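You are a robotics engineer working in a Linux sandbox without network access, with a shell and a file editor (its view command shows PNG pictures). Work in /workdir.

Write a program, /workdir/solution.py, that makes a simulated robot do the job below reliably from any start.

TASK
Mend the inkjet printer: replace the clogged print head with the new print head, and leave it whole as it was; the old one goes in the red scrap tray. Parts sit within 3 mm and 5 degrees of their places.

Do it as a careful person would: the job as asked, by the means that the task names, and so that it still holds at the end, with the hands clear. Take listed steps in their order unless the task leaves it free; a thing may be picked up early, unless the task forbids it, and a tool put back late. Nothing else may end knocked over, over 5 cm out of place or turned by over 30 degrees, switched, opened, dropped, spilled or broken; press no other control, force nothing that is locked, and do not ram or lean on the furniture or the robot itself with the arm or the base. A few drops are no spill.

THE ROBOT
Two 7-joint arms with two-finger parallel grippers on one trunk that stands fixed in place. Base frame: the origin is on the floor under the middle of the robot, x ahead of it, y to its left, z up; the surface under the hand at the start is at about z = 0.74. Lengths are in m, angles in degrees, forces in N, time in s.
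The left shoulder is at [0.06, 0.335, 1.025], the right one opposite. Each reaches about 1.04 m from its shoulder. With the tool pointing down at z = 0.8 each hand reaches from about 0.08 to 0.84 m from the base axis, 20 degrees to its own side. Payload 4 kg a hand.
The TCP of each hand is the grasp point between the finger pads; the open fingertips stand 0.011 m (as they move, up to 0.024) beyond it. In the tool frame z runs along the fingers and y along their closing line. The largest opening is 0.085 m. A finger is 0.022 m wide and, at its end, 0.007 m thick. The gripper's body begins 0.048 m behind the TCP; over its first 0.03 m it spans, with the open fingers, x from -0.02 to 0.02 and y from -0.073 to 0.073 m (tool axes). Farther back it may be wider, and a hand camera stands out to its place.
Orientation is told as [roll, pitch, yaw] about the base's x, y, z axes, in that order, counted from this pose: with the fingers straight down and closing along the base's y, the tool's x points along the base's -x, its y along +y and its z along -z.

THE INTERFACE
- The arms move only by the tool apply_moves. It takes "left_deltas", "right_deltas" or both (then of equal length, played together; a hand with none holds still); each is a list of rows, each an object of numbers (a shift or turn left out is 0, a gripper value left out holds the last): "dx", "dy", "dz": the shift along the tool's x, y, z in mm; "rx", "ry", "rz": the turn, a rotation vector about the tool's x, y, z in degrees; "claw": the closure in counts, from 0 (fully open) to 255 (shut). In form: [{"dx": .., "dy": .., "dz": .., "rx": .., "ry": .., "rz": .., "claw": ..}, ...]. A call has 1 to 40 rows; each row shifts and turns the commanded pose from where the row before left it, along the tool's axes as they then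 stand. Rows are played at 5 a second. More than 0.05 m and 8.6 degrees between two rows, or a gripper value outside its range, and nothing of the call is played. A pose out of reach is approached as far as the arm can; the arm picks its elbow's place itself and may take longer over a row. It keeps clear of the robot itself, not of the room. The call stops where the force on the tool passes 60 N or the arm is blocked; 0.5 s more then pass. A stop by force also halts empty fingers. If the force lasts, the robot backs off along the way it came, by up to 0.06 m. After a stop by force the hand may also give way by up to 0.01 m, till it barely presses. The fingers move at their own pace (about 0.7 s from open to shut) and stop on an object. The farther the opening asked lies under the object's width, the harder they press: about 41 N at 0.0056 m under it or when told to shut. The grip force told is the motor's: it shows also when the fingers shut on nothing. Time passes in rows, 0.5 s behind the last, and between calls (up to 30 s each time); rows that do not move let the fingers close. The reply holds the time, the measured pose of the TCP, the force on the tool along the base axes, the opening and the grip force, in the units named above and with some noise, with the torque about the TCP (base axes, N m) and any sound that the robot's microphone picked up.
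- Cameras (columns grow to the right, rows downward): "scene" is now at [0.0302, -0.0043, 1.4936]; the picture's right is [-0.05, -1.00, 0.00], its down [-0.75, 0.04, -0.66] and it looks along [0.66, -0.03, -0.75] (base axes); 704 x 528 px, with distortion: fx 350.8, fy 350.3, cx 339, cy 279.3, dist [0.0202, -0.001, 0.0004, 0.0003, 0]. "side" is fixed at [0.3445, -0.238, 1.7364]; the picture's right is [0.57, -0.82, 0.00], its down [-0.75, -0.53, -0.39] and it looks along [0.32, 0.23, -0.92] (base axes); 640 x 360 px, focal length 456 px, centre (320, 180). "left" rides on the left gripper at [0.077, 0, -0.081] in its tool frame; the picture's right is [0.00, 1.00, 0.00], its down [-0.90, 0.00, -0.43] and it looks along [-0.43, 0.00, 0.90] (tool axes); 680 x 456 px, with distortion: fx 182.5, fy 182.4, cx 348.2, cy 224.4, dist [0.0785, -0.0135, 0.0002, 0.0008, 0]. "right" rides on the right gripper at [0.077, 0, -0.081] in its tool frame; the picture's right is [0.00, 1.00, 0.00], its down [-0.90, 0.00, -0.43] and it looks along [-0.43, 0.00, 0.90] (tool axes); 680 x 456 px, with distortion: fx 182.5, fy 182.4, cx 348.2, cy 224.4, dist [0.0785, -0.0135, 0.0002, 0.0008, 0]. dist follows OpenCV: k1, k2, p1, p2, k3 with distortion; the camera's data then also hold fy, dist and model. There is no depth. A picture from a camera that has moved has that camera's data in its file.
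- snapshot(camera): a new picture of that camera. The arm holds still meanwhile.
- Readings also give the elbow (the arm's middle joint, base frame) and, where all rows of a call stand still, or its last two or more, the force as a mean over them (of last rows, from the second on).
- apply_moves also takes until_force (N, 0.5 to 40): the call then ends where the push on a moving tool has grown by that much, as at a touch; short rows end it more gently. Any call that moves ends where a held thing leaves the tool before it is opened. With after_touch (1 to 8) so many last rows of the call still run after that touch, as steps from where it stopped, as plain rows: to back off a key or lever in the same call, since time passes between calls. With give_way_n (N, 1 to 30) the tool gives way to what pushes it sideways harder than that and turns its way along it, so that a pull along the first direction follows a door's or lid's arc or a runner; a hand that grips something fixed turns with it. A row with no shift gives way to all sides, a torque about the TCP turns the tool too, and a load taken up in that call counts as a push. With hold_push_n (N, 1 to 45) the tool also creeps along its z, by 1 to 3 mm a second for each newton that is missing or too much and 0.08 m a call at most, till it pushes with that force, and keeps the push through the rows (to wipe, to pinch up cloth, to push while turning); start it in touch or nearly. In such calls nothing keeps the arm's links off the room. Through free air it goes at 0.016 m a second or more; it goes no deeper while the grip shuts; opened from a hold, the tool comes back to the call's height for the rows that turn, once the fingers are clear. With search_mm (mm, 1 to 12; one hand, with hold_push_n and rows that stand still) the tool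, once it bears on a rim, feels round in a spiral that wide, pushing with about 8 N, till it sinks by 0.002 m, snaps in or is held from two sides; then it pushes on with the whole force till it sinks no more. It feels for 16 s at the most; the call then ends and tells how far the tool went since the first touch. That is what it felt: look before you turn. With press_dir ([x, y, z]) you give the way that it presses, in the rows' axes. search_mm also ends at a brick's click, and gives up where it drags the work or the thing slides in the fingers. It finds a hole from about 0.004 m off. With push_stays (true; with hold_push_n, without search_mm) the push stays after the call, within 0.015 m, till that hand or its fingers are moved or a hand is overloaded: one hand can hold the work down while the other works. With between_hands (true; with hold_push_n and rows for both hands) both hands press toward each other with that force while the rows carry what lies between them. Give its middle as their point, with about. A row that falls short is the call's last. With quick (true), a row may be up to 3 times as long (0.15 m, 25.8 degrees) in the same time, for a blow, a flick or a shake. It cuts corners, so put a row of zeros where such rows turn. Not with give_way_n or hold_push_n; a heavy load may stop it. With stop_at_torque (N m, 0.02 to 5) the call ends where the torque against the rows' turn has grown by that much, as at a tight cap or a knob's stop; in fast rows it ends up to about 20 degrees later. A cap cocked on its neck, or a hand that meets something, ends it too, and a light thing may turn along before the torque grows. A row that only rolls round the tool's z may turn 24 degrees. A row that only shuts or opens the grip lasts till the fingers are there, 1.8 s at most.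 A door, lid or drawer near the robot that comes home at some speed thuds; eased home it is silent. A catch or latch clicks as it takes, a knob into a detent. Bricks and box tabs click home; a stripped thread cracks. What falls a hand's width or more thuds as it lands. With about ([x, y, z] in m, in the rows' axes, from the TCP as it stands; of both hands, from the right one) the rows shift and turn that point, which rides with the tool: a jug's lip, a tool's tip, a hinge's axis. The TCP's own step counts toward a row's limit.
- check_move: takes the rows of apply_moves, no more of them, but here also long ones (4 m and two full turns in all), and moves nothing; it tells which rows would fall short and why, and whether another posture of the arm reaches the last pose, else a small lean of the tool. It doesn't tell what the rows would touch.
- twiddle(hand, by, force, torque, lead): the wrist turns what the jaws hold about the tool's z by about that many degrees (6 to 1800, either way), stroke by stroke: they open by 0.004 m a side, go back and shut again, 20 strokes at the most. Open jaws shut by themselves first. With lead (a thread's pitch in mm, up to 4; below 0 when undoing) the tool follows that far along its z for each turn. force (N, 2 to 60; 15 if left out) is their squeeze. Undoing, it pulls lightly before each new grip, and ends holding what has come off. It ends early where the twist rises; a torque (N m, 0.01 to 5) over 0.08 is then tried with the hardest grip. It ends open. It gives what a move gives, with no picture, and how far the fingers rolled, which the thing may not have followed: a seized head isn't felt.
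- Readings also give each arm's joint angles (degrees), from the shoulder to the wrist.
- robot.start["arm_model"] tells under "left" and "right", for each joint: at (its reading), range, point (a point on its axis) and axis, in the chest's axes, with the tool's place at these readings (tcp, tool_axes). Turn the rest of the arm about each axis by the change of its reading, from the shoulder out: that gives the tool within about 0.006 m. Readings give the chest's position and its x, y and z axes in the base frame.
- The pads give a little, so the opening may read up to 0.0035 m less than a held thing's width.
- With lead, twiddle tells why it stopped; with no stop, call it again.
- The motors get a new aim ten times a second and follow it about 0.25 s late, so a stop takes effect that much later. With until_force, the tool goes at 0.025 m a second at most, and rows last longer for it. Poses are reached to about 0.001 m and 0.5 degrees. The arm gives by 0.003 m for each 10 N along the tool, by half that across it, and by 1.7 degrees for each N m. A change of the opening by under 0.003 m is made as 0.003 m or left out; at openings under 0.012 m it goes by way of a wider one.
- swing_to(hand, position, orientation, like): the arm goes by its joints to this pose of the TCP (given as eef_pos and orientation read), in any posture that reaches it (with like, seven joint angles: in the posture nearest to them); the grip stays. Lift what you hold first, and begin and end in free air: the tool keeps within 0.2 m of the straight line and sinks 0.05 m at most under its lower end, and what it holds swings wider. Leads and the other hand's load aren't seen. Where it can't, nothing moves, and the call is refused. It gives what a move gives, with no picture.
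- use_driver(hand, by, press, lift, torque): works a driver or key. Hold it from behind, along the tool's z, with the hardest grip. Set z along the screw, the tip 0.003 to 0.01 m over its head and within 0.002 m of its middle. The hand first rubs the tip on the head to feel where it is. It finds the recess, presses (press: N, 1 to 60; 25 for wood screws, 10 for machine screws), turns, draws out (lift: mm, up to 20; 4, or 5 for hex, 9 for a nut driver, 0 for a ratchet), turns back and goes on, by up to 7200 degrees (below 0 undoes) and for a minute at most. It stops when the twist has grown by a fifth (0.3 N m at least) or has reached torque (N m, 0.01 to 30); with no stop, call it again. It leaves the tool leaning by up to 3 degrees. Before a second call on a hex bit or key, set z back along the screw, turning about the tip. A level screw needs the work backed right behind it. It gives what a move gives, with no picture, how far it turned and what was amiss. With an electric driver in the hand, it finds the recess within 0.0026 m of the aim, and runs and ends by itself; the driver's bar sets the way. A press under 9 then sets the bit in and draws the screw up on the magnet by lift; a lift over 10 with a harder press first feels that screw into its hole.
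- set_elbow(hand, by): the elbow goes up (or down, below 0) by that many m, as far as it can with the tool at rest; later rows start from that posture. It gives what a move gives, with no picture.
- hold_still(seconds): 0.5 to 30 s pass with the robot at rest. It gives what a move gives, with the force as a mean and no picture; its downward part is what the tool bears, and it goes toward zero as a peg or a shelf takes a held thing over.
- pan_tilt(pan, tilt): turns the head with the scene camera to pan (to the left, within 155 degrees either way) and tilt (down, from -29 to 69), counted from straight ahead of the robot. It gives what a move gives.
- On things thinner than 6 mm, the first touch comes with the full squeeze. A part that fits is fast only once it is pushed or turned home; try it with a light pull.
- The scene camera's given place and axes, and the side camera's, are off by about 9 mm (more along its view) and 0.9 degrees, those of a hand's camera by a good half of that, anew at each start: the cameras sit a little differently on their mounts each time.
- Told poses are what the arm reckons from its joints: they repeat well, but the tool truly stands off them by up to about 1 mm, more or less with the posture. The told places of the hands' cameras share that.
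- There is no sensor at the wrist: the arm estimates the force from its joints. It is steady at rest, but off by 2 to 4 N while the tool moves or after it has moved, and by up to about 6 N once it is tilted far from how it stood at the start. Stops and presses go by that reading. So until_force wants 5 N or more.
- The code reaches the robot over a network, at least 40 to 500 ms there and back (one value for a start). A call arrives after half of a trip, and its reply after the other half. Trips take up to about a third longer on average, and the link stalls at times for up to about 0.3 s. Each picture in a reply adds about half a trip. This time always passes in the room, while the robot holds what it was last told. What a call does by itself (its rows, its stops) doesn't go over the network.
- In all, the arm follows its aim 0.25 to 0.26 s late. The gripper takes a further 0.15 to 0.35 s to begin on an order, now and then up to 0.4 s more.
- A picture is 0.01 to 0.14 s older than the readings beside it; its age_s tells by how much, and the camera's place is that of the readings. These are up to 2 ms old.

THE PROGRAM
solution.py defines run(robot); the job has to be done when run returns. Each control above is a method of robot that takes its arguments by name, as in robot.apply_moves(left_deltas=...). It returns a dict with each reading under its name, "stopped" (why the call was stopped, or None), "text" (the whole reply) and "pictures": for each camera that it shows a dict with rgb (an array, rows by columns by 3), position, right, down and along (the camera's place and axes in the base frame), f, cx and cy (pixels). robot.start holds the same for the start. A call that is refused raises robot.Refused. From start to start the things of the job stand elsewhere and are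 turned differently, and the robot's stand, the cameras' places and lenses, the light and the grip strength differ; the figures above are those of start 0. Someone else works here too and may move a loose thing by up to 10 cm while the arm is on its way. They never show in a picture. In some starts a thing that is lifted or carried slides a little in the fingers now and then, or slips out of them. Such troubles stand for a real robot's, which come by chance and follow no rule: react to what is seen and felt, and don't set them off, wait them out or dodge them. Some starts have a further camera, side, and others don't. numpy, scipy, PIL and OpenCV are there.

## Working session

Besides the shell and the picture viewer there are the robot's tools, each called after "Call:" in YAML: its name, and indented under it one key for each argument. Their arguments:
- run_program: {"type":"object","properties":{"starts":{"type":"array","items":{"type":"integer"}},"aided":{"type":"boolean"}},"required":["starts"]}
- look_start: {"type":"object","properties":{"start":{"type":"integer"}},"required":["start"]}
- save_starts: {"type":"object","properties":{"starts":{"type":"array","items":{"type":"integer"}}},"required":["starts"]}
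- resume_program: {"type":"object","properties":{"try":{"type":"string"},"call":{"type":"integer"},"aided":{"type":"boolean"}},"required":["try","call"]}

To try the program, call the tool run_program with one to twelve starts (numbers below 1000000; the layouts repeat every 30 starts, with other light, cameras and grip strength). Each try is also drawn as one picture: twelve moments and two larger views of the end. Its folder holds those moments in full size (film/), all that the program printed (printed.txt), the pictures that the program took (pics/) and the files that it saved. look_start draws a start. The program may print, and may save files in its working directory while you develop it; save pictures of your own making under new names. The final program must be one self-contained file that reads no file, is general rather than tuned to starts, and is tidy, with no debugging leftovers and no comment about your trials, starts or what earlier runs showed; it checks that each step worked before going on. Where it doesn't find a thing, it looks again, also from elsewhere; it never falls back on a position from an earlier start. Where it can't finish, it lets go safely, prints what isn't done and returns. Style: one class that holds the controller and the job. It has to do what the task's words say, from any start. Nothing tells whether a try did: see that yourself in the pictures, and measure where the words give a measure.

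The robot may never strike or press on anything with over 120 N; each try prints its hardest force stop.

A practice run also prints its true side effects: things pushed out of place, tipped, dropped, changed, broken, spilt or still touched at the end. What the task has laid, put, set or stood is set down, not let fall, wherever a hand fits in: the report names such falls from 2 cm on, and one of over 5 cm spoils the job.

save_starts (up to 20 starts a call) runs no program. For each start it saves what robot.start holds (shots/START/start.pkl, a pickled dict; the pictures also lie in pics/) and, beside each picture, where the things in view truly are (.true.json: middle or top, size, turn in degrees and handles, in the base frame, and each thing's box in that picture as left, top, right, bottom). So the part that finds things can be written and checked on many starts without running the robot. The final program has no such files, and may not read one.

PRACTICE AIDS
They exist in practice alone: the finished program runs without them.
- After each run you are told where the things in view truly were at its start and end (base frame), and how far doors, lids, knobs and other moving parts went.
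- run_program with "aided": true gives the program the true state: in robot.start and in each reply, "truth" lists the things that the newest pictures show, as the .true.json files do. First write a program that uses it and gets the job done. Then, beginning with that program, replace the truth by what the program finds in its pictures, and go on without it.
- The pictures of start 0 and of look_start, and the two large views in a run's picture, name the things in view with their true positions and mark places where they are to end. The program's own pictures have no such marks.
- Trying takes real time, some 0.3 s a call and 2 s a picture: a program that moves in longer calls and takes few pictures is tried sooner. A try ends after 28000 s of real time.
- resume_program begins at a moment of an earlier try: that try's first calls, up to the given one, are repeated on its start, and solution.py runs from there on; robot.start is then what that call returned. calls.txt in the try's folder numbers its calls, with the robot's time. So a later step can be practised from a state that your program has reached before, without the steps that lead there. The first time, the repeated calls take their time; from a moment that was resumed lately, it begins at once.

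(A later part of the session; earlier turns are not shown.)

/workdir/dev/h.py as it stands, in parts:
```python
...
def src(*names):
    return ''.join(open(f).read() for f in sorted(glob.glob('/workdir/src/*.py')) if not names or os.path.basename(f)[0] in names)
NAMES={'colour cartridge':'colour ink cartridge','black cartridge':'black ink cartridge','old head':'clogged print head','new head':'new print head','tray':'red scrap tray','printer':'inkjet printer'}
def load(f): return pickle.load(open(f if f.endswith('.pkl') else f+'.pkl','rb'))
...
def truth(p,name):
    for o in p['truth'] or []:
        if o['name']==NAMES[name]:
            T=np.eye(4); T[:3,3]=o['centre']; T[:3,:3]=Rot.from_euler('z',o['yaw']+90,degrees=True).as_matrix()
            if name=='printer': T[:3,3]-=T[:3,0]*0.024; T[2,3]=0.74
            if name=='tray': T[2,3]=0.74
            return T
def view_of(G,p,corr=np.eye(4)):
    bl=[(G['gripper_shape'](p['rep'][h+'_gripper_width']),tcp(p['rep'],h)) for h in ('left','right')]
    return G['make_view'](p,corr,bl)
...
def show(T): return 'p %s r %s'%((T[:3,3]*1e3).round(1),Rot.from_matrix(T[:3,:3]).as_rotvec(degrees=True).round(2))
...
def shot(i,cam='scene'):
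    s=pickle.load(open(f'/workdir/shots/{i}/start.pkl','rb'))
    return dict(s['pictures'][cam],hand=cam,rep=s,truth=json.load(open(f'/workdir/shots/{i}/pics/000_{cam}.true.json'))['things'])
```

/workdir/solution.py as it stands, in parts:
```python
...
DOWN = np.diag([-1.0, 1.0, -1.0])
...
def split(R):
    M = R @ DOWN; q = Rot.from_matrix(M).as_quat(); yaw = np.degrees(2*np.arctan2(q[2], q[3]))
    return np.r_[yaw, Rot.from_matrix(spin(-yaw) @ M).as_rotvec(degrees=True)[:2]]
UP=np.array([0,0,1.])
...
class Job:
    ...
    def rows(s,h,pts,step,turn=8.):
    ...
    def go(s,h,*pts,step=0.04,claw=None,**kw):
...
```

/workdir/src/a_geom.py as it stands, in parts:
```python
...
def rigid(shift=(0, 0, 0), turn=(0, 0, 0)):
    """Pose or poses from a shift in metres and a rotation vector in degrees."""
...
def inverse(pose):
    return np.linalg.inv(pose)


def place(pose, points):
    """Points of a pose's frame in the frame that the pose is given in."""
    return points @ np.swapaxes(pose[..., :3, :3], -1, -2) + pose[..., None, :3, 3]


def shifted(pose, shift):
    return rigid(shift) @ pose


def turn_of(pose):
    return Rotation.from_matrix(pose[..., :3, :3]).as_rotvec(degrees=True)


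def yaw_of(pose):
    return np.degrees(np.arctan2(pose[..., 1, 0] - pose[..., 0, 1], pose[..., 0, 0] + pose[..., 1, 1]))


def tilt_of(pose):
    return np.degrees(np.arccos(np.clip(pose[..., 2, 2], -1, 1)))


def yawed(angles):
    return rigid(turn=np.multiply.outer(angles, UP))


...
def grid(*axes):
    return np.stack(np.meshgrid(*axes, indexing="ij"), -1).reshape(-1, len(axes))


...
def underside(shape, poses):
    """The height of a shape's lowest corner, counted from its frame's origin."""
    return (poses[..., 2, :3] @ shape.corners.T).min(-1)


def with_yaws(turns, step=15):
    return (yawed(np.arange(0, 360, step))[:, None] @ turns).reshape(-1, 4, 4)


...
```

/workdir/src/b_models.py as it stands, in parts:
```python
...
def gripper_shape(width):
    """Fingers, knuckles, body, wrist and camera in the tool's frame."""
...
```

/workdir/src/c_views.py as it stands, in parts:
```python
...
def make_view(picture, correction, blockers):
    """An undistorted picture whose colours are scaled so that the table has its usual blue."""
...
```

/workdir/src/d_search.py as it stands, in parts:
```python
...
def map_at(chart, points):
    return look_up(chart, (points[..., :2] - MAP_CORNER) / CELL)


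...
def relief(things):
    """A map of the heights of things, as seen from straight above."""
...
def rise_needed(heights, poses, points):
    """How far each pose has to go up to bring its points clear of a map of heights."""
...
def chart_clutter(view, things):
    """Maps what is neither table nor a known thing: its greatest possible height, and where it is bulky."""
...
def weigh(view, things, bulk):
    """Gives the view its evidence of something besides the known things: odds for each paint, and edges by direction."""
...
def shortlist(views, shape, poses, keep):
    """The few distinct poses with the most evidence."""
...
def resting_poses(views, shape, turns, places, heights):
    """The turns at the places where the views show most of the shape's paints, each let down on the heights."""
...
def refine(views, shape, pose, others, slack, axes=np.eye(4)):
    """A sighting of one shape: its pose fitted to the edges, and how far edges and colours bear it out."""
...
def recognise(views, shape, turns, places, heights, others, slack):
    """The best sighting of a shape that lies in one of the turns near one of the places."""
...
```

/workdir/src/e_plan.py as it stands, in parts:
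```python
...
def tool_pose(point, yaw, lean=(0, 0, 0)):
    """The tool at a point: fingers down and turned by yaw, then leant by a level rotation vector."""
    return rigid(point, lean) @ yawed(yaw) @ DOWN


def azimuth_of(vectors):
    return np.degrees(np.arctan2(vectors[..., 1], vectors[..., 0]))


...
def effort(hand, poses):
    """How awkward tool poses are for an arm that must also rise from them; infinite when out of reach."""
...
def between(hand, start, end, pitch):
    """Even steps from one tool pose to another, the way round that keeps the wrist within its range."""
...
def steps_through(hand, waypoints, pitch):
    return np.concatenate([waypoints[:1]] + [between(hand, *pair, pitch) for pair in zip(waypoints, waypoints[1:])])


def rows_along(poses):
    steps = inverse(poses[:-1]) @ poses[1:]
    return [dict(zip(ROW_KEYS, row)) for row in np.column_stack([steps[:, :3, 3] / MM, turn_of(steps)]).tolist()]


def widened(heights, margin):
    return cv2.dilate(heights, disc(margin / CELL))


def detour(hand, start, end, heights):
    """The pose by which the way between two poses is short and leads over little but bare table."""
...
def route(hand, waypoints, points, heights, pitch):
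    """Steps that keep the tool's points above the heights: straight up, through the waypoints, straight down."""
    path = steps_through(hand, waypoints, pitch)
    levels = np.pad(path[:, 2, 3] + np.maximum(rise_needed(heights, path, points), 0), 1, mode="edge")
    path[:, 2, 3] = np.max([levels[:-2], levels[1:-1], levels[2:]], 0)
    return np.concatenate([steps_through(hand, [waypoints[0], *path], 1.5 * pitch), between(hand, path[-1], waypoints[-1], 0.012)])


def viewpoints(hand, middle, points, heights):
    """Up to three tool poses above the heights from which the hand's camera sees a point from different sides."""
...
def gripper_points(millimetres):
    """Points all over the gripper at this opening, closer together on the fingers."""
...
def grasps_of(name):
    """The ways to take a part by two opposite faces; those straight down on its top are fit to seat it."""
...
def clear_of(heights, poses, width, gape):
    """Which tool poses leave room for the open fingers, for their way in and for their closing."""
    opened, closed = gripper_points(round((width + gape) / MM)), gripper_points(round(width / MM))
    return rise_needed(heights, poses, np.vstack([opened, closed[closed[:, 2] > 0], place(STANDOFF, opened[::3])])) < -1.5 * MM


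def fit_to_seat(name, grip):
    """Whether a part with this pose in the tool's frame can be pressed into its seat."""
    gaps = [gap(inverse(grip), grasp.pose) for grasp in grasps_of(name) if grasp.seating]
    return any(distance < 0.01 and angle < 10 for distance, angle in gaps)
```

```bash
cd /workdir; cat > src/f_job.py <<'E'


# ---------------------------------------------------------------- the job

PARKED = {hand: tool_pose((0.32, 0.52 * side, 1.02), 180 + 35 * side) for hand, side in (("left", 1), ("right", -1))}
PARKED_JOINTS = [-35, 5, 0, 105, 0, 70, 0]
STAGING = {"colour cartridge": (-0.18, -0.15, 0), "black cartridge": (-0.18, -0.06, 0),  # in the printer's frame
           "old head": (-0.18, 0.1, 0), "new head": (-0.18, 0.1, 0)}
BRACE = tool_pose((-0.091, 0.06, 0.084), 35, (-31, -22, 0)) @ rigid((0, 0, -0.024))  # fingertips on the front ledge
STRONG_REACH = 0.53  # from the shoulder to where an arm can still pull a part off
STILL = [{"dx": 0.0}] * 2
FLAT, TIPPED = (8, 8, 1, 0.3, 0.3, 8), (8, 8, 8, 10, 10, 10)  # slacks of a thing at rest
SLIDE = (4, 0.5, 3, 0.15, 4, 0.3)  # slack of a part between the fingers
SLIDES = rigid(*np.split(grid(np.arange(-12, 13, 2) * MM, [0], np.arange(-6, 17, 2) * MM, [0], np.arange(-24, 25, 4), [0]), 2, 1))
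NUDGES = np.array([(0, 0, 0), (0, 1.5, 0), (0, -1.5, 0), (1.5, 0, 0), (-1.5, 0, 0), (0, 3, 0), (0, -3, 0)]) * MM


class Setback(Exception):
    """A step did not work out, and is worth another go."""


class Impasse(Exception):
    """The job cannot be finished."""


class PrinterRepair:
    """Drives the two arms and changes the print head."""

    def __init__(self, robot):
        self.robot, self.readings, self.sounds = robot, robot.start, ""
        self.mounts = dict.fromkeys(("scene", "left", "right"), np.eye(4))
        self.places = {}  # the poses of the things that are at rest
        self.clutter, self.bulk = relief([]), np.zeros(MAP_SHAPE, bool)
        self.home = self.held = self.lost = self.vouched = None
        self.latched, self.shunned = set(), []

    # ------------------------------------------------------------ readings and moves

    def tool(self, hand):
        pose = rigid(self.readings[f"{hand}_eef_pos"])
        pose[:3, :3] = Rotation.from_euler("xyz", self.readings[f"{hand}_orientation"], degrees=True).as_matrix()
        return pose @ DOWN

    def width(self, hand):
        return self.readings[f"{hand}_gripper_width"]

    def force(self, hand):
        return np.array(self.readings[f"{hand}_force"])

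    def holds(self, hand):
        return self.held is not None and self.held.hand == hand

    def play(self, hand, rows, **options):
        """Plays rows, watching the part in the fingers; tells whether the arm was stopped."""
        for first in range(0, len(rows), 40):
            self.readings = self.robot.apply_moves(**{f"{hand}_deltas": rows[first:first + 40]}, **options)
            self.sounds += str(self.readings.get("heard", ""))
            if self.held and self.width(self.held.hand) < 0.003:
                held, self.held = self.held, None
                self.lost = held.name, (self.tool(held.hand) @ held.grip)[:3, 3]
                raise Setback(f"the {held.name} slipped out of the fingers")
            if self.readings["stopped"]:
                return True
        return False

    def set_opening(self, hand, width):
        self.play(hand, [{"claw": round(255 * max(1 - width / WIDEST, 0))}])

    def shift(self, hand, step):
        """Shifts the arm's aim along the base's axes, whether or not the tool can follow."""
        tool = self.tool(hand)
        self.play(hand, rows_along(steps_through(hand, [tool, shifted(tool, step)], 0.01)) + STILL)

    def follow(self, hand, path):
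        """Goes through free air along a path of poses, and settles on the last."""
        poses = np.concatenate([[self.tool(hand)], path])
        for _ in range(4):
            stopped = self.play(hand, rows_along(poses) + STILL)
            distance, angle = gap(self.tool(hand), path[-1])
            if stopped or distance > 0.02:
                self.shunned.append((hand, path[-1]))
                raise Setback(f"the {hand} arm did not get where it was going")
            if distance < 0.8 * MM and angle < 0.4:
                return
            poses = steps_through(hand, [self.tool(hand), path[-1]], 0.01)

    def glide(self, hand, target, pitch=0.012):
        self.follow(hand, between(hand, self.tool(hand), target, pitch))

    def feel(self, hand, target, force=6):
        """Goes slowly toward a pose until the tool meets something; tells how far short it stays."""
        short = np.inf
        while True:
            before = short
            stopped = self.play(hand, rows_along(steps_through(hand, [self.tool(hand), target], 0.005)), until_force=force)
            short = gap(self.tool(hand), target)[0]
            if not stopped or before - short < 2 * MM:
                return short

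    def bulk_of(self, hand):
        """Points of the gripper and of what it holds, in the tool's frame."""
        points = gripper_points(round(self.width(hand) / MM))[::2]
        if self.holds(hand):
            shape = SHAPES[self.held.name]
            return np.vstack([points, place(self.held.grip, np.vstack([shape.corners, shape.skin]))])
        return points

    def ceiling(self, hand):
        """The heights that a hand keeps above: a part is carried low, an empty hand gives things a wide berth."""
        margin, clearance = (0.015, 0.01) if self.holds(hand) else (0.03, 0.03)
        return widened(self.heights(), margin) + clearance

    def travel(self, hand, target):
        waypoints, pitch = [self.tool(hand), target], 0.015 if self.holds(hand) else 0.03
        if self.holds(hand) and gap(*waypoints)[0] > 0.1:
            waypoints.insert(1, detour(hand, *waypoints, self.heights()))
        path = route(hand, waypoints, self.bulk_of(hand), self.ceiling(hand), pitch)
        samples = path[np.linspace(0, len(path) - 1, min(len(path), 40)).astype(int)]
        if "fall short" in self.robot.check_move(**{f"{hand}_deltas": rows_along(samples)})["text"]:
            self.shunned.append((hand, target))
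            raise Setback(f"the {hand} arm cannot reach there")
        self.follow(hand, path[1:])

    def park(self, *hands):
        for hand in hands:
            if gap(self.tool(hand), PARKED[hand])[0] > 0.03:
                self.travel(hand, PARKED[hand])

    def make_way_for(self, hand):
        self.park("left" if hand == "right" else "right")

    def let_go(self, hand, opening):
        """Opens the fingers and draws them back along their length."""
        self.held = None
        self.set_opening(hand, opening)
        self.glide(hand, self.tool(hand) @ STANDOFF)

    # ------------------------------------------------------------ what is where

    def things(self, *without):
        return [(SHAPES[name], pose) for name, pose in self.places.items() if name not in without]

    def heights(self, *without):
        return np.maximum(self.clutter, relief(self.things(*without)))

    def seat(self, name):
        return self.places["printer"] @ SEATS[name]

    def seated(self):
        return [name for name in SEATS if name in self.places and np.less(gap(self.places[name], self.seat(name)), (0.004, 6)).all()]

    def move_printer(self, motion):
        for name in ["printer", *self.seated()]:
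            self.places[name] = motion @ self.places[name]

    def lies_flat(self, name):
        return (SHAPES[name].rests[:, 2, :3] @ self.places[name][2, :3]).max() > np.cos(np.radians(2))

    def has_arrived(self, name, goal):
        pose = self.places[name]
        on_table = pose[2, 3] + underside(SHAPES[name], pose) < TABLE_Z + 0.01
        if goal == "tray":
            return on_table and abs(place(inverse(self.places["tray"]) @ pose, SHAPES[name].corners)[:, :2]).max() < 0.064
        return name in self.latched if goal == "printer" else on_table and tilt_of(pose) < 3

    # ------------------------------------------------------------ looking

    def look(self, camera):
        picture = self.robot.snapshot(camera=camera)["pictures"][camera]
        blockers = [(gripper_shape(self.width(hand)), self.tool(hand)) for hand in SHOULDERS]
        return make_view(picture, self.mounts[camera], blockers)

    def load(self):
        return [(SHAPES[self.held.name], self.tool(self.held.hand) @ self.held.grip)] if self.held else []

    def look_around(self, middle, hand=None):
        """Views of a point from several sides, by the hand that gets there best."""
        hand = hand or (self.held.hand if self.held else min(SHOULDERS, key=lambda h: np.linalg.norm(middle - SHOULDERS[h])))
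        self.make_way_for(hand)
        if not self.held:
            self.set_opening(hand, WIDEST)
        views = []
        for pose in viewpoints(hand, middle, self.bulk_of(hand), self.ceiling(hand)):
            try:
                self.travel(hand, pose)
            except Setback:
                if self.readings["stopped"]:
                    raise
                continue
            views.append(self.look(hand))
            views[-1].blockers += self.load()
        return views

    def search(self, name, views, middle, radius, pitch, turns, slack):
        """The best sighting of a thing in weighed views, within so far of a point."""
        places = middle[:2] + grid(*[np.arange(-radius, radius, pitch)] * 2)
        others = self.things(name)
        places = places[np.argsort(map_at(self.bulk, places), kind="stable")[:max((~map_at(self.bulk, places)).sum(), 9)]]
        return recognise(views, SHAPES[name], turns, places, relief(others), others, slack)

    def weighed(self, views, *without):
        for view in views:
            weigh(view, self.things(*without), self.bulk)
        return views

    def align(self, camera, views, slack, mount_slack=(0,) * 6, spans=(5, 3, 2, 2)):
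        """Fits the printer with what sits in it, and the camera on its mount; tells whether the edges agree."""
        names = ["printer", *self.seated()]
        group, others = [(SHAPES[name], self.places[name]) for name in names], self.things(*names) + self.load()
        best = np.eye(4), np.eye(4), 0
        for depth in (0, -1.3, 1.3)[:3 if mount_slack[2] > 5 else 1]:
            guess = rigid((0, 0, depth * mount_slack[2] * MM))
            moved = [SimpleNamespace(**{**vars(view), "pose": view.pose @ guess}) for view in views]
            motion, mount, share = fit(moved, group, others, slack, self.places["printer"] @ rigid(0.1 * UP), mount_slack, spans)
            best = max(best, (motion, guess @ mount, share), key=lambda result: result[2])
        motion, mount, share = best
        if share > 0.5:
            self.move_printer(motion)
            self.mounts[camera] = self.mounts[camera] @ mount
            for view in views:
                view.pose = view.pose @ mount
        return share > 0.5

    def spot_printer(self, views, middle, radius, pitch, yaws):
        """Finds the printer coarsely, by its colours."""
        shape, places = SHAPES["printer"], middle[:2] + grid(*[np.arange(-radius, radius, pitch)] * 2)
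        self.weighed(views, "printer", *SEATS)
        poses = shortlist(views, shape, resting_poses(views, shape, yawed(yaws), places, relief([])), 3)
        return best_sighting(views, shape, poses, [], (15, 15, 0.3, 0.05, 0.05, 5))

    def measure_printer(self, mount_slack):
        """Looks at the printer closely with the right hand, to tell its place and that of the hand's camera."""
        for _ in range(3):
            printer = self.places["printer"]
            views = self.look_around(printer[:3, 3] + 0.1 * UP, "right")
            if views:
                sighting = self.spot_printer(views, printer[:3, 3], 0.05, 0.005, yaw_of(printer) + np.arange(-9, 10, 3))
                self.move_printer(sighting.pose @ inverse(printer))
                if self.align("right", views, (8, 8, 0.5, 0.03, 0.03, 2), mount_slack, (10, 8, 6, 4, 3, 2, 2)):
                    return
        raise Impasse("the printer cannot be made out")

    def find_printer(self):
        for pan in (0, 25, -25):
            self.readings = self.robot.pan_tilt(pan=pan, tilt=50)
            sighting = self.spot_printer([self.look("scene")], np.array([0.6, 0]), 0.5, 0.015, np.arange(-20, 21, 5))
            if sighting.sure:
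                self.places["printer"] = sighting.pose
                self.places.update({name: self.seat(name) for name in ("old head", "black cartridge", "colour cartridge")})
                return
        raise Impasse("the printer is not to be seen")

    def survey(self):
        """Finds the tray and the new head, and charts what else is on the table."""
        self.park("left", "right")
        view, printer = self.look("scene"), self.places["printer"][:3, 3]
        self.align("scene", [view], (0,) * 6, (8, 8, 15, 0.9, 0.9, 0.9), (12, 8, 5, 3, 2, 2))
        for name in ("tray", "new head"):
            sighting = self.search(name, self.weighed([view]), printer, 0.55, 0.008, with_yaws(np.eye(4)), FLAT)
            self.places[name] = sighting.pose
            self.clutter, self.bulk = chart_clutter(view, self.things())
        self.look_around_printer_with_left()

    def look_around_printer_with_left(self):
        views = self.look_around(place(self.places["printer"], np.array([(-0.05, 0.1, 0.08)]))[0], "left")
        if not views or not self.align("left", views, (0.7, 0.7, 0.5, 0.03, 0.03, 0.1), (4, 4, 10, 0.7, 0.7, 0.7), (12, 8, 6, 4, 3, 2, 2)):
            print("The left camera could not be checked against the printer.")

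    def confirm(self, name, view):
        """Checks in a close view that a thing is where it is believed to be, and trues its pose."""
        shape, pose, others = SHAPES[name], self.places[name], self.things(name) + self.load()
        if name == "printer" or name in self.seated():
            if not self.align("right", [view], (1.5, 1.5, 0.3, 0.03, 0.03, 0.4)):
                self.measure_printer((1, 1, 2, 0.2, 0.2, 0.2))
                raise Setback("the printer has shifted")
            return
        weigh(view, others, self.bulk)
        steps = grid(*[np.arange(-12, 13, 3) * MM] * 2, [0], [0], [0], np.arange(-15, 16, 5))
        poses = shifted(rigid(steps[:, :3], steps[:, 3:]) @ shifted(pose, -pose[:3, 3]), pose[:3, 3])
        slack = FLAT if self.lies_flat(name) else (2, 2, 1, 2, 2, 2)
        sighting = best_sighting([view], shape, [pose, *shortlist([view], shape, poses, 2)], others, slack)
        if sighting.sure:
            self.places[name] = sighting.pose
        elif self.vouched != name:
            self.lost = name, pose[:3, 3]
            raise Setback(f"the {name} is not where it was")

    def inspect(self, name, middle):
        """The best sighting of a thing, lying in any way, in fresh views of a place; None if there is none."""
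        views, shape = self.weighed(self.look_around(middle)), SHAPES[name]
        if not views:
            return None
        sightings = [self.search(name, views, middle, 0.14, 0.006, with_yaws(shape.rests[:1 if name == "tray" else None]), FLAT)]
        if name != "tray":
            sightings.append(refine(views, shape, self.seat(name), self.things(), (1, 1, 1.5, 1, 1, 1)))
            sightings.append(self.search(name, views, middle, 0.14, 0.006, ALL_TURNS, TIPPED))
            sightings[-1].merit -= 0.06
        return max((sighting for sighting in sightings if sighting.sure), key=lambda sighting: sighting.merit, default=None)

    def hideouts(self, name, last):
        """Where to look for a lost thing: where it last was, where the head camera suggests, then all round."""
        yield last
        if not self.held:
            self.park("left", "right")
        views = self.weighed([self.look("scene")])
        yield self.search(name, views, last, 0.5, 0.008, with_yaws(SHAPES[name].rests, 30), FLAT).pose[:3, 3]
        printer = self.places["printer"]
        places = place(printer, grid([-0.22, -0.03, 0.16], [-0.3, -0.1, 0.1, 0.3, 0.5], [0.05]))
        yield from sorted(places, key=lambda middle: np.linalg.norm(middle - last))

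    def hunt(self):
        name, last = self.lost
        before = self.places.get(name)
        for middle in self.hideouts(name, np.append(last[:2], map_at(self.heights(name), last) + 0.02)):
            self.places.pop(name, None)
            sighting = self.inspect(name, middle)
            if sighting and np.linalg.norm(sighting.pose[:2, 3] - middle[:2]) > 0.06:
                sighting = self.inspect(name, sighting.pose[:3, 3]) or sighting
            if sighting:
                self.places[name], self.lost = sighting.pose, None
                self.vouched = name if before is not None and gap(before, sighting.pose)[0] < 0.008 else None
                return
        raise Impasse(f"the {name} is not to be found")

    def see_grip(self, view):
        """The pose of the held part in the tool's frame, as the hand's camera has it; None if it is unclear."""
        shape, tool, others = SHAPES[self.held.name], self.tool(self.held.hand), self.things()
        poses = shortlist(self.weighed([view]), shape, tool @ SLIDES @ self.held.grip, 3)
        sighting = best_sighting([view], shape, [tool @ self.held.grip, *poses], others, SLIDE, tool)
        return inverse(tool) @ sighting.pose if sighting.edges > 0.5 and sighting.colours > 0.5 else None

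    def track_grip(self, view):
        """Follows a slide of the held part by how its look has changed."""
        held, seen = self.held, self.see_grip(view)
        if seen is not None and np.greater(gap(held.seen, seen), (2 * MM, 3)).any():
            held.grip, held.seen = seen @ inverse(held.seen) @ held.grip, seen

    # ------------------------------------------------------------ choosing

    def cost(self, hand, poses):
        """The effort of tool poses, more near those that have failed."""
        costs = effort(hand, poses)
        for pose in (pose for owner, pose in self.shunned if owner == hand):
            alike = np.einsum("...ij,ij", poses[..., :3, :3], pose[:3, :3]) > 2.96
            costs = costs + 4 * (alike & (np.linalg.norm(poses[..., :2, 3] - pose[:2, 3], axis=-1) < 0.06))
        return costs

    def destinations(self, name, goal):
        """Poses in which a part may be set down and their costs; on the table, upright and handy is best."""
        shape, heights = SHAPES[name], self.heights(name)
        turns = with_yaws(shape.rests)
        turns[:, 2, 3] = -underside(shape, turns)
        wish = place(self.places["printer"], np.array([STAGING[name]]))[0]
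        spots = wish * (1, 1, 0) + grid(*[np.arange(-0.18, 0.19, 0.03)] * 2, [TABLE_Z])
        spots = spots[map_at(widened(heights + self.bulk, 0.06), spots) < TABLE_Z + 0.005]
        spots = spots[np.argsort(np.linalg.norm(spots - wish, axis=1))[:14]]
        poses = shifted(turns, spots[:, None])
        upright = poses[:, ::len(shape.rests)]
        finisher = "left" if goal == "tray" else "right"
        handy = np.min([effort(finisher, upright @ grasp.pose) for grasp in grasps_of(name) if grasp.seating], 0)
        costs = (7 + np.minimum(handy, 6).repeat(len(shape.rests), 1) + 10 * np.linalg.norm(spots - wish, axis=1)[:, None]
                 + tilt_of(turns) / 8 + 3 * np.maximum(turns[:, 0, 2], 0))
        poses, costs = poses.reshape(-1, 4, 4), costs.ravel()
        if goal == "tray":
            poses = np.concatenate([poses, self.places["tray"] @ shifted(turns, 0.004 * UP)])
            costs = np.append(costs, tilt_of(turns) / 90)
        return SimpleNamespace(poses=poses, costs=costs, spots=len(spots) * len(turns), heights=widened(heights, CELL))

    def best_put(self, name, goal, hand, grip, width, choices):
        """Where a part held in this way is best set down: cost, pose and what takes it (None for the table)."""
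        puts = [(np.inf, None, None)]
        if goal == "printer" and hand == "right" and fit_to_seat(name, grip):
            puts.append((self.cost(hand, self.seat(name) @ inverse(grip)), self.seat(name), "printer"))
        tools = choices.poses @ inverse(grip)
        costs = choices.costs + self.cost(hand, tools)
        for batch in np.argsort(costs)[:48].reshape(-1, 8):
            batch = batch[clear_of(choices.heights, tools[batch], width, 0.012)]
            if len(batch):
                puts.append((costs[batch[0]], choices.poses[batch[0]], "tray" if batch[0] >= choices.spots else None))
                break
        return min(puts, key=lambda put: put[0])

    def best_pick(self, name, goal):
        """The hand, the grasp and the fingers' gape that serve best to take a part on toward its goal."""
        pose, grasps = self.places[name], grasps_of(name)
        if name in self.seated():
            return "right", next(g for g in grasps if g.seating and g.pose[1, 0] < 0), 0.018  # camera away from the brace
        choices, tools = self.destinations(name, goal), pose @ np.array([grasp.pose for grasp in grasps])
        picks = []
        for hand in SHOULDERS:
            costs = self.cost(hand, tools)
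            for k in np.flatnonzero(costs < np.inf):
                gape = next((g for g in (0.02, 0.014, 0.009) if clear_of(choices.heights, tools[k:k + 1], grasps[k].width, g)[0]), None)
                if gape:
                    put = self.best_put(name, goal, hand, inverse(grasps[k].pose), grasps[k].width, choices)
                    picks.append((costs[k] + grasps[k].cost - 200 * gape + put[0], hand, grasps[k], gape))
        best = min(picks, key=lambda pick: pick[0], default=[np.inf])
        if best[0] == np.inf:
            raise Impasse(f"the {name} lies where it cannot be taken")
        return best[1:]

    # ------------------------------------------------------------ taking and putting

    def pick(self, name, goal):
        hand, grasp, gape = self.best_pick(name, goal)
        self.make_way_for(hand)
        self.set_opening(hand, grasp.width + gape)
        self.travel(hand, self.places[name] @ grasp.pose @ STANDOFF)
        self.confirm(name, self.look(hand))
        target = self.places[name] @ grasp.pose
        self.glide(hand, target @ STANDOFF)
        self.vouched, seated = None, name in self.seated()
        if self.feel(hand, target @ rigid((0, 0, -0.003)), 7) < 0.006:
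            self.glide(hand, target)
            resting = self.force(hand)
            self.set_opening(hand, 0)
            if abs(self.width(hand) - grasp.width) < 0.004:
                grip = inverse(self.tool(hand)) @ self.places.pop(name)
                self.held = SimpleNamespace(name=name, hand=hand, grip=grip, seen=grip, width=grasp.width, gape=gape)
                self.take_hold(seated, resting)
                return
        self.shunned.append((hand, target))
        self.lost = name, self.places[name][:3, 3]
        self.let_go(hand, grasp.width + gape)
        raise Setback(f"the fingers missed the {name}")

    def take_hold(self, seated, resting):
        """Notes how the part just gripped looks in the hand, and pulls it free if it sits in the printer."""
        held = self.held
        seen = self.see_grip(self.look(held.hand))
        if seen is not None:
            held.seen = seen
            if not seated and np.greater(gap(held.grip, seen), (0.005, 6)).any():
                held.grip = seen
        if seated and not self.pull_free(resting):
            self.places[held.name] = self.seat(held.name)
            self.let_go(held.hand, held.width + held.gape)
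            self.readings = self.robot.set_elbow(hand="right", by=-0.1)
            raise Setback(f"the {held.name} did not come off")

    def pull_free(self, resting):
        """Holds the printer down with the left hand while the right one pulls its part up."""
        brace = self.places["printer"] @ BRACE
        self.set_opening("left", 0)
        self.travel("left", shifted(brace, 0.015 * UP) @ STANDOFF @ STANDOFF)
        self.glide("left", shifted(brace, 0.015 * UP))
        free = False
        if 0.005 < self.feel("left", shifted(brace, -0.012 * UP)) < 0.02:
            down = (-UP @ self.tool("left")[:3, :3]).tolist()
            self.play("left", STILL * 3, hold_push_n=18, press_dir=down, push_stays=True)
            free = self.strain(3 * MM, resting, "pop")
        self.glide("left", shifted(brace, 0.015 * UP) @ STANDOFF @ STANDOFF, 0.02)
        self.park("left")
        return free

    def strain(self, step, resting, sound):
        """Pulls or pushes the held part in small upright steps till it gives, then takes the load off."""
        start, ordered, self.sounds = self.tool("right")[:3, 3], np.zeros(3), ""
        for _ in range(16):
            load = self.force("right") - resting
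            gave = sound in self.sounds or self.tool("right")[2, 3] - start[2] > 0.008
            if gave or abs(load[2]) > 48:
                break
            ease = np.clip(0.15 * load[:2], -1, 1) * MM + (0.07 * step, 0) if step > 0 else (0, 0)
            ordered += (*ease, step)
            self.shift("right", (*ease, step))
        self.shift("right", self.tool("right")[:3, 3] - start - ordered)
        return gave

    def put(self, goal):
        held = self.held
        hand, name = held.hand, held.name
        cost, pose, taker = self.best_put(name, goal, hand, held.grip, held.width, self.destinations(name, goal))
        if cost == np.inf:
            raise Impasse(f"there is nowhere to put the {name}")
        hover = pose @ inverse(held.grip)
        rise = rise_needed(self.ceiling(hand), hover[None], self.bulk_of(hand))[0]
        self.travel(hand, shifted(hover, rise * UP))
        view = self.look(hand)
        self.track_grip(view)
        if taker:
            before = self.places[taker]
            self.confirm(taker, view)
            pose = self.places[taker] @ inverse(before) @ pose
        target = pose @ inverse(held.grip)
        if gap(hover, target)[0] > 0.02 or taker == "printer" and not fit_to_seat(name, held.grip):
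            raise Setback(f"the {name} has slid in the fingers")
        if taker == "printer":
            latched = self.insert(target, rise)
        else:
            latched = False
            self.set_down(target, rise)
        self.places[name] = pose
        self.let_go(hand, held.width + 0.016)
        self.shunned.clear()
        if latched:
            self.latched.add(name)
        self.confirm(name, self.look(hand))

    def set_down(self, target, rise):
        hand = self.held.hand
        self.glide(hand, shifted(target, rise * UP))
        if self.feel(hand, shifted(target, -0.015 * UP)) > 0.03:
            self.shunned.append((hand, target))
            self.glide(hand, shifted(self.tool(hand), 0.01 * UP))
            raise Setback(f"something lies where the {self.held.name} was to go")

    def insert(self, target, rise):
        """Lowers the held part into its seat, a little to the side if it meets a rim, and presses it till it snaps in."""
        for nudge in NUDGES:
            self.glide("right", shifted(target, nudge + rise * UP))
            resting, self.sounds = self.force("right"), ""
            short = self.feel("right", shifted(target, nudge - 0.015 * UP), 7)
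            if short < 0.024:
                if "snap" in self.sounds or self.strain(-3 * MM, resting, "snap"):
                    return True
                break
            rise = short - 0.01
            self.glide("right", shifted(target, nudge + rise * UP))
        self.shunned += [("right", target)]
        raise Setback(f"the {self.held.name} did not go into its seat")

    def bring(self, name, goal):
        """Takes a part to the table, the tray or the printer, by as many grasps as it needs."""
        for _ in range(30):
            try:
                if self.lost:
                    self.hunt()
                elif self.held:
                    self.put(goal)
                elif self.has_arrived(name, goal):
                    return
                else:
                    self.pick(name, goal)
            except Setback as setback:
                print(f"Trying again: {setback}.")
        raise Impasse(f"the {name} could not be brought to the {goal}")

    # ------------------------------------------------------------ the printer as a whole

    def slide_printer(self, goal):
        """Slides the printer to a pose by its front ledge, gripped in line with its middle."""
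        for _ in range(3):
            printer = self.places["printer"]
            way = (inverse(printer) @ goal)[:2, 3]
            if np.less(gap(printer, goal), (0.012, 3)).all():
                return True
            ledge = tool_pose((-0.092, np.clip(-0.116 * way[1] / (way[0] or MM), -0.105, 0.105), 0.09), 90)
            self.make_way_for("right")
            self.set_opening("right", 0.045)
            self.travel("right", printer @ ledge @ STANDOFF)
            if self.feel("right", printer @ ledge, 7) < 0.006:
                self.set_opening("right", 0)
                if abs(self.width("right") - 0.02) < 0.005:
                    self.play("right", rows_along(steps_through("right", [self.tool("right"), goal @ ledge], 0.008)) + STILL)
                    self.move_printer(rigid((self.tool("right") - printer @ ledge)[:3, 3] * (1, 1, 0)))
            self.let_go("right", 0.045)
            self.measure_printer((1, 1, 2, 0.2, 0.2, 0.2))
        return gap(self.places["printer"], goal)[0] < 0.03

    def work_place(self):
        """Where the printer is near enough for the right arm to pull its parts off."""
        outward = self.home[:3, 3] - SHOULDERS["right"]
        slant = np.radians(np.clip(1.6 * azimuth_of(outward), -42, 42))
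        poses = shifted(self.home, np.multiply.outer(np.arange(0, -0.25, -0.005), (np.cos(slant), np.sin(slant), 0)))
        reach = np.linalg.norm(poses[:, :2, 3] + 0.01 - SHOULDERS["right"][:2], axis=1)
        return poses[abs(reach - STRONG_REACH).argmin()] if reach[0] > STRONG_REACH else self.home

    def rest_place(self):
        """The printer's first place, or the nearest to it where it does not run into the tray."""
        steps = grid(*[np.arange(-0.03, 0.031, 0.005)] * 2, [0])
        poses, shape = shifted(self.home, steps), SHAPES["printer"]
        heights = widened(relief([(SHAPES["tray"], self.places["tray"])]), 0.008)
        covered = (map_at(heights, place(poses, shape.outline)) > TABLE_Z + MM).sum(1)
        return poses[(covered + 100 * np.linalg.norm(steps, axis=1)).argmin()]

    # ------------------------------------------------------------ the steps

    def prepare(self):
        for hand, pose in PARKED.items():
            try:
                self.readings = self.robot.swing_to(
                    hand=hand, position=pose[:3, 3].tolist(), orientation=[0, 0, float(yaw_of(pose @ DOWN))], like=PARKED_JOINTS)
            except self.robot.Refused:
                self.park(hand)
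        self.find_printer()
        self.measure_printer((4, 4, 10, 0.7, 0.7, 0.7))
        self.home = self.places["printer"]
        self.survey()
        self.slide_printer(self.work_place())

    def mend(self):
        steps = [("colour cartridge", "table"), ("black cartridge", "table"), ("old head", "tray"),
                 ("new head", "printer"), ("black cartridge", "printer"), ("colour cartridge", "printer")]
        try:
            self.prepare()
            while steps:
                self.bring(*steps[0])
                steps.pop(0)
        except (Impasse, Setback, self.robot.Refused) as reason:
            print(f"Stopping: {reason}. Not done: " + ", ".join(f"{name} to the {goal}" for name, goal in steps) + ".")
        self.tidy_up()
        if not steps:
            print("The new head and both cartridges are seated, and the old head lies in the tray.")

    def tidy_up(self):
        """Sets down what is still held, slides the printer back and takes the hands away."""
        try:
            if self.held:
                held = self.held
                self.feel(held.hand, shifted(self.tool(held.hand), -0.2 * UP))
                self.let_go(held.hand, held.width + held.gape)
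            if "tray" in self.places and not self.slide_printer(self.rest_place()):
                print("Not done: the printer is not back in its place.")
            self.park("left", "right")
        except (Impasse, Setback, self.robot.Refused) as reason:
            print(f"Not done: tidying up, as {reason}.")


def run(robot):
    PrinterRepair(robot).mend()
E
cat > dev/debug.py <<'E'


# ================================================================ development logging
import pickle as _pickle, time as _time, traceback as _tb
_NAMES={'colour cartridge':'colour ink cartridge','black cartridge':'black ink cartridge','old head':'clogged print head','new head':'new print head','tray':'red scrap tray','printer':'inkjet printer'}
np.set_printoptions(suppress=True,linewidth=220)
def _show(T): return 'p%s r%s'%((T[:3,3]*1e3).round(1).tolist(),turn_of(T).round(1).tolist())
def _tp(T): return 'p%s yaw %.1f tilt %.1f'%((T[:3,3]*1e3).round(1).tolist(),yaw_of(T),tilt_of(T))
class _Spy:
    def __init__(s,r): s._r=r; s.truth={}; s.fresh=[]; s.n=0; s.calls=0; s.start=r.start; s.Refused=r.Refused
    def __getattr__(s,k):
        f=getattr(s._r,k)
        def g(**kw):
            rep=f(**kw); s.calls+=1
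            if rep.get('truth'):
                s.fresh=rep['truth']
                for o in rep['truth']: s.truth[o['name']]=o
            if k=='snapshot': s.pic=rep['pictures'][kw['camera']]
            elif k=='check_move':
                if 'fall short' in rep['text']: print('      CHECK',rep['text'][:400].replace('\n',' '))
            else:
                h=kw.get('hand') or ('left' if 'left_deltas' in kw else 'right'); rows=kw.get(h+'_deltas',[])
                print('      #%d %s'%(s.calls,k[:5]),h[0],len(rows),'t',rep['t'],rep[h+'_eef_pos'],rep[h+'_orientation'],'F',rep[h+'_force'],'w',rep[h+'_gripper_width'],'j',[round(j) for j in rep[h+'_joint angles']],{a:b for a,b in kw.items() if a=='until_force'} or '',(rep['stopped'] or '')[:90],rep.get('heard',''))
            return rep
        return g
def _true(spy,name):
    for o in spy.fresh:
        if o['name']==_NAMES[name]:
            T=rigid(o['centre'],(0,0,o['yaw']+90))
            if name=='printer': T[:3,3]-=T[:3,0]*0.024
            if name in('printer','tray'): T[2,3]=0.74
            return T,o['tilt']
def _err(self,name,pose):
    t=_true(self.robot,name)
    if t is None: return '%s: %s'%(name,_tp(pose))
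    return '%s: %s ERR %s dyaw %.1f (true tilt %d)'%(name,_tp(pose),((pose-t[0])[:3,3]*1e3).round(1).tolist(),(yaw_of(pose)-yaw_of(t[0])+180)%360-180,t[1])
_fit,_best=fit,best_sighting
def fit(views,group,*a,**k):
    r=_fit(views,group,*a,**k)
    if len(group)>1 or len(a)>3 and np.any(a[3]): print('    fit share %.2f'%r[2],'mount',_show(r[1]))
    return r
def best_sighting(*a,**k):
    r=_best(*a,**k); print('    sighting e %.2f c %.2f o %.2f'%(r.edges,r.colours,r.odds),'SURE' if r.sure else 'unsure',_tp(r.pose)); return r
class _Debug(PrinterRepair):
    def look(self,camera):
        v=super().look(camera); r=self.robot; r.n+=1; tag='%03d_%s'%(r.n,camera)
        print('    look',tag)
        state={k:x for k,x in vars(self).items() if k not in('robot','readings','clutter','bulk')}
        _pickle.dump(dict(r.pic,hand=camera,rep={k:x for k,x in self.readings.items() if k!='pictures'},truth=r.fresh,state=state),open(tag+'.pkl','wb'))
        return v
    def survey(self):
        super().survey(); np.savez_compressed('clutter.npz',clutter=self.clutter,bulk=self.bulk)
        print('  survey',[_tp(self.places[n]) for n in('tray','new head')])
    def confirm(self,name,view):
        print('  confirm',name); super().confirm(name,view); print('  confirmed',_err(self,name,self.places[name]))
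    def measure_printer(self,*a):
        super().measure_printer(*a); print('  measured',_err(self,'printer',self.places['printer']),'mount',_show(self.mounts['right']))
    def hunt(self):
        n=self.lost[0]; print('HUNT',self.lost); t=_time.time(); super().hunt(); print('  found',_err(self,n,self.places[n]),'%.0f s'%(_time.time()-t))
    def see_grip(self,view):
        s=super().see_grip(view); h=self.held; T=self.tool(h.hand)
        print('  grip known',_err(self,h.name,T@h.grip))
        if s is not None: print('  grip seen ',_err(self,h.name,T@s),'| vs ref %.1f mm %.1f deg'%(gap(h.seen,s)[0]*1e3,gap(h.seen,s)[1]))
        return s
    def best_pick(self,name,goal):
        t=_time.time(); r=super().best_pick(name,goal); print('PICK',name,goal,r[0],'seating',r[1].seating,'w',round(r[1].width*1e3),'gape',r[2],_tp(self.places[name]@r[1].pose@DOWN),'%.1f s'%(_time.time()-t)); return r
    def put(self,goal):
        print('PUT',self.held.name,goal); super().put(goal)
    def slide_printer(self,goal):
        print('SLIDE to',_tp(goal)); return super().slide_printer(goal)
def run(robot):
    t=_time.time()
    try: _Debug(_Spy(robot)).mend()
    except Exception: print(_tb.format_exc())
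    print('real time %.0f s, cpu %.0f s'%(_time.time()-t,_time.process_time()))
E
cat > dev/build.sh <<'E'
#!/bin/bash
cd /workdir; cat src/*.py > solution.py
for f in "$@"; do cat dev/$f.py >> solution.py; done
python3 -c "import ast;ast.parse(open('solution.py').read())" && wc -l solution.py
E
chmod +x dev/build.sh; dev/build.sh debug
cat > dev/t15.py <<'E'
from h import *
G={}; exec(src(),G); globals().update({k:v for k,v in G.items() if k[0]!='_'})
class R: start={}
rng=np.random.default_rng(0)
for d in sorted(glob.glob('../runs/01[01]*')):
    j=PrinterRepair(R); p=load(d+'/01_scene.pkl'); t=time.time()
    s=j.spot_printer([view_of(G,p)],np.array([.6,0]),.5,.015,np.arange(-20,21,5)); P=truth(p,'printer')
    print(d,'scene e %.2f c %.2f o %.2f'%(s.edges,s.colours,s.odds),show(inverse(P)@s.pose),'%.1f'%(time.time()-t))
    ps=[load(f) for f in sorted(glob.glob(f'{d}/*_cal.pkl'))]; ps=[q for q in ps if truth(q,'printer') is not None]; P2=truth(ps[0],'printer')
    for sel in (ps[:3],ps):
        j=PrinterRepair(R); j.places['printer']=P2@inverse(P)@s.pose; j.places.update({n:j.seat(n) for n in ("old head", "black cartridge", "colour cartridge")})
        j.look_around=lambda *a:[view_of(G,q) for q in sel]; t=time.time()
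        of=G['fit']
        def f(*a,**k):
            r=of(*a,**k)
            if len(a[1])>1: print('      share %.2f'%r[2],show(r[1]))
            return r
        G['fit']=f
        try: j.measure_printer((4,4,10,.7,.7,.7)); print('   ',len(sel),show(inverse(P2)@j.places['printer']),'mount',show(j.mounts['right']),'%.1f'%(time.time()-t))
        except Impasse as e: print(e)
        G['fit']=of
E
cd dev; python3 t15.py
```

```text
1398 solution.py
../runs/010_start3 scene e 0.88 c 0.88 o 0.93 p [16.4 20.2  0.1] r [-0.   -0.01  0.67] 1.7
      share 0.78 p [-0.5 -1.3  9.7] r [-0.33 -0.15 -0.08]
      share 0.49 p [ 0.8  5.6 22.5] r [ 1.71  0.11 -0.54]
      share 0.78 p [-0.4 -1.3 -3.3] r [-0.33 -0.15 -0.07]
    3 p [-0.1 -0.2  0.3] r [ 0.   -0.01  0.44] mount p [-0.4 -1.3  9.7] r [-0.33 -0.15 -0.07] 4.6
      share 0.76 p [-0.3 -1.3  9.7] r [-0.3  -0.17 -0.12]
      share 0.50 p [-1.7  1.9 20.6] r [ 0.63  0.93 -0.95]
      share 0.77 p [-0.3 -1.3 -3.2] r [-0.3  -0.17 -0.12]
    4 p [-0.  -0.2  0.1] r [0.01 0.   0.47] mount p [-0.3 -1.3  9.8] r [-0.3  -0.17 -0.12] 6.2Traceback (most recent call last):
    m, n = a.shape[-2:]
    ^^^^
ValueError: not enough values to unpack (expected 2, got 0)

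During handling of the above exception, another exception occurred:

Traceback (most recent call last):
  File "/workdir/dev/t15.py", line 8, in <module>
    print(d,'scene e %.2f c %.2f o %.2f'%(s.edges,s.colours,s.odds),show(inverse(P)@s.pose),'%.1f'%(time.time()-t))
                                                                         ~~~~~~~^^^
  File "<string>", line 37, in inverse
numpy.linalg.LinAlgError: 0-dimensional array given. Array must be at least two-dimensional
```

```bash
cd /workdir/dev; wc -l ../src/*.py; sed -i "s|P=truth(p,'printer')$|P=truth(shot(int(d.split('start')[1])),'printer'); P=truth(load(glob.glob(d+'/*_cal.pkl')[0]),'printer') if P is None else P|" t15.py; python3 t15.py
```

```text
  200 ../src/a_geom.py
   62 ../src/b_models.py
  111 ../src/c_views.py
  197 ../src/d_search.py
  132 ../src/e_plan.py
  621 ../src/f_job.py
 1323 total
../runs/010_start3 scene e 0.88 c 0.88 o 0.93 p [16.4 20.2  0.1] r [-0.   -0.01  0.67] 1.6
      share 0.78 p [-0.5 -1.3  9.7] r [-0.33 -0.15 -0.08]
      share 0.49 p [ 0.8  5.6 22.5] r [ 1.71  0.11 -0.54]
      share 0.78 p [-0.4 -1.3 -3.3] r [-0.33 -0.15 -0.07]
    3 p [-0.1 -0.2  0.3] r [ 0.   -0.01  0.44] mount p [-0.4 -1.3  9.7] r [-0.33 -0.15 -0.07] 4.7
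      share 0.76 p [-0.3 -1.3  9.7] r [-0.3  -0.17 -0.12]
      share 0.50 p [-1.7  1.9 20.6] r [ 0.63  0.93 -0.95]
      share 0.77 p [-0.3 -1.3 -3.2] r [-0.3  -0.17 -0.12]
    4 p [-0.  -0.2  0.1] r [0.01 0.   0.47] mount p [-0.3 -1.3  9.8] r [-0.3  -0.17 -0.12] 6.2
../runs/010_start4 scene e 0.78 c 0.88 o 0.88 p [33.7 -0.8  0.1] r [ 0.   -0.01  0.12] 1.6
      share 0.45 p [-2.2  2.3 -3.2] r [0.48 0.77 0.47]
      share 0.47 p [ 0.4 -1.1 10.7] r [ 0.23  0.42 -0.58]
      share 0.36 p [ 0.7 -3.1 -6.6] r [-0.97 -0.27 -0.15]
      share 0.44 p [-3.1  2.9 -3.2] r [0.72 0.94 0.28]
      share 0.47 p [ 0.2 -1.1 10.6] r [ 0.25  0.45 -0.62]
      share 0.33 p [ 2.1 -3.1 -7.5] r [-0.96 -0.63 -0.43]
      share 0.43 p [-3.2  2.8 -3.3] r [0.72 0.98 0.26]
      share 0.47 p [ 0.2 -1.  10.6] r [ 0.26  0.46 -0.62]
      share 0.34 p [ 1.9 -3.3 -6.9] r [-1.02 -0.58 -0.33]
the printer cannot be made out
      share 0.41 p [ 9.4 -6.9  0.5] r [-1.95 -1.61  0.93]
      share 0.40 p [ 9.2 -6.9  9.8] r [-1.56 -1.44  0.01]
      share 0.32 p [10.8 -8.9 -6.2] r [-2.39 -2.94  0.36]
      share 0.42 p [ 9.3 -6.9  0.4] r [-1.99 -1.58  0.94]
      share 0.39 p [ 9.2 -6.8  9.4] r [-1.52 -1.44 -0.15]
      share 0.34 p [ 6.8 -6.1 -6.8] r [-1.73 -1.91  0.92]
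      share 0.42 p [ 9.3 -6.9  0.4] r [-1.98 -1.58  0.92]
      share 0.40 p [ 9.4 -6.4 10. ] r [-1.48 -1.49  0.02]
      share 0.32 p [10.3 -8.7 -6.5] r [-2.3  -2.83  0.4 ]
the printer cannot be made out
../runs/010_start5 scene e 0.88 c 0.92 o 0.89 p [10.5  9.9 -0.1] r [-0.    0.01  0.  ] 1.7
      share 0.80 p [3.5 0.2 9. ] r [ 0.16 -0.27 -0.77]
      share 0.44 p [ 9.   5.9 16.1] r [ 1.8  -1.84 -0.99]
      share 0.80 p [ 3.5  0.2 -3.9] r [ 0.16 -0.27 -0.76]
    3 p [-0.8  0.  -0. ] r [ 0.   -0.    0.44] mount p [3.5 0.2 9.1] r [ 0.16 -0.27 -0.76] 4.8
      share 0.49 p [ 5.2 -2.6  7.6] r [-0.73 -2.04  1.67]
      share 0.39 p [ 5.6  6.5 13.4] r [ 2.01 -0.23 -1.69]
      share 0.79 p [ 3.8  0.4 -3.9] r [ 0.23 -0.36 -0.61]
    4 p [-0.7 -0.  -0. ] r [ 0.02 -0.01  0.27] mount p [3.8 0.4 9.1] r [ 0.23 -0.36 -0.61] 6.4
../runs/010_start6 scene e 0.89 c 0.90 o 0.95 p [-12.2   6.6  -0.1] r [-0.01  0.01  0.86] 1.7
      share 0.57 p [ 8.4 -5.6  6.8] r [-0.61 -1.92  4.38]
      share 0.43 p [11.6 -7.1 15.7] r [-0.81 -2.4   0.27]
      share 0.59 p [ 6.4 -4.3 -5.1] r [-0.17 -0.86  3.69]
    3 p [-2.3  2.6  0.2] r [ 0.01 -0.01 -3.83] mount p [ 6.4 -4.3  7.9] r [-0.17 -0.86  3.69] 4.8
      share 0.49 p [ 8.2 -6.   5.2] r [-0.56 -1.15  1.04]
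      share 0.36 p [14.4 -2.9 14. ] r [ 0.43 -3.34  0.53]
      share 0.59 p [ 5.4 -5.7 -4.5] r [-0.36  0.14  0.68]
    4 p [-0.   2.1  0.1] r [ 0.01 -0.01 -0.33] mount p [ 5.4 -5.7  8.5] r [-0.36  0.14  0.68] 6.2
../runs/010_start7 scene e 0.87 c 0.91 o 0.95 p [ 0.  -1.6 -0.1] r [-0.    0.    0.01] 1.5
      share 0.81 p [ 3.9 -3.9  4.7] r [-0.13 -0.07  0.33]
      share 0.81 p [ 3.9 -3.9 17.6] r [-0.13 -0.07  0.33]
      share 0.61 p [ 4.7 -4.3 -6.6] r [-0.29 -0.36  0.02]
    3 p [-0.3 -0.5  0. ] r [-0.01 -0.01  0.07] mount p [ 3.9 -3.9  4.7] r [-0.13 -0.07  0.33] 4.8
      share 0.79 p [ 3.6 -3.8  4.5] r [-0.09  0.01  0.24]
      share 0.79 p [ 3.6 -3.8 17.5] r [-0.09  0.01  0.24]
      share 0.67 p [ 3.9 -3.9 -7.6] r [-0.15 -0.09  0.11]
    4 p [-0.4 -0.4  0.1] r [-0.   -0.01  0.18] mount p [ 3.6 -3.8  4.5] r [-0.09  0.01  0.24] 6.3
../runs/010_start8 scene e 0.89 c 0.92 o 0.90 p [-4.6 -9.1 -0. ] r [-0.    0.01 -0.29] 1.5
      share 0.38 p [ 3.7 -0.2 -1. ] r [ 0.04 -0.99 -0.36]
      share 0.38 p [ 7.5 -0.8 10.9] r [ 0.11 -1.77 -0.66]
      share 0.29 p [ 2.9 -0.1 -3.9] r [-0.37 -1.59 -0.38]
      share 0.37 p [ 3.1 -0.  -1. ] r [ 0.06 -0.87 -0.34]
      share 0.36 p [ 3.4 -4.1 10.6] r [-0.82 -1.09  0.16]
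      share 0.30 p [ 2.6 -0.4 -4.5] r [-0.5  -1.43 -0.44]
      share 0.37 p [-5.   3.   0.8] r [ 0.97  0.86 -0.87]
      share 0.57 p [-5.6  1.6 -6.1] r [ 0.82  1.89 -3.5 ]
      share 0.26 p [-2.6 -0.4 -5.6] r [ 0.31  0.89 -0.89]
    3 p [-5.6 -0.8  0.3] r [-0.   -0.02  4.33] mount p [ -5.6   1.6 -19.1] r [ 0.82  1.89 -3.5 ] 14.5
      share 0.52 p [ -1.1  -0.2 -14. ] r [ 0.41  0.07 -2.5 ]
      share 0.58 p [-4.   1.3 -5.2] r [ 0.76  0.9  -1.44]
      share 0.27 p [ -3.8  -2.1 -10. ] r [-0.31  1.21 -1.18]
    4 p [-3.3 -0.2 -0.5] r [0.   0.02 2.  ] mount p [ -4.    1.3 -18.2] r [ 0.76  0.9  -1.44] 6.5
../runs/011_start18 scene e 0.75 c 0.89 o 0.83 p [12.1 17.9  0.1] r [-0.   -0.01  0.98] 1.7
      share 0.82 p [ 0.5  0.5 -3.7] r [-0.57  0.48  0.34]
      share 0.82 p [0.5 0.5 9.3] r [-0.57  0.48  0.34]
      share 0.82 p [  0.5   0.5 -16.6] r [-0.57  0.48  0.33]
    3 p [ 0.7 -0.2  0.1] r [ 0.01 -0.01  0.11] mount p [ 0.5  0.5 -3.7] r [-0.57  0.48  0.34] 4.9
      share 0.79 p [-0.2  0.4 -5.6] r [-0.73  0.68 -0.16]
      share 0.79 p [-0.2  0.4  7.4] r [-0.73  0.68 -0.16]
      share 0.57 p [  1.1  -1.8 -15.4] r [-1.32  0.26 -0.37]
    4 p [0.8 0.2 1.6] r [ 0.01 -0.01  0.65] mount p [-0.2  0.4 -5.6] r [-0.73  0.68 -0.16] 6.5
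```

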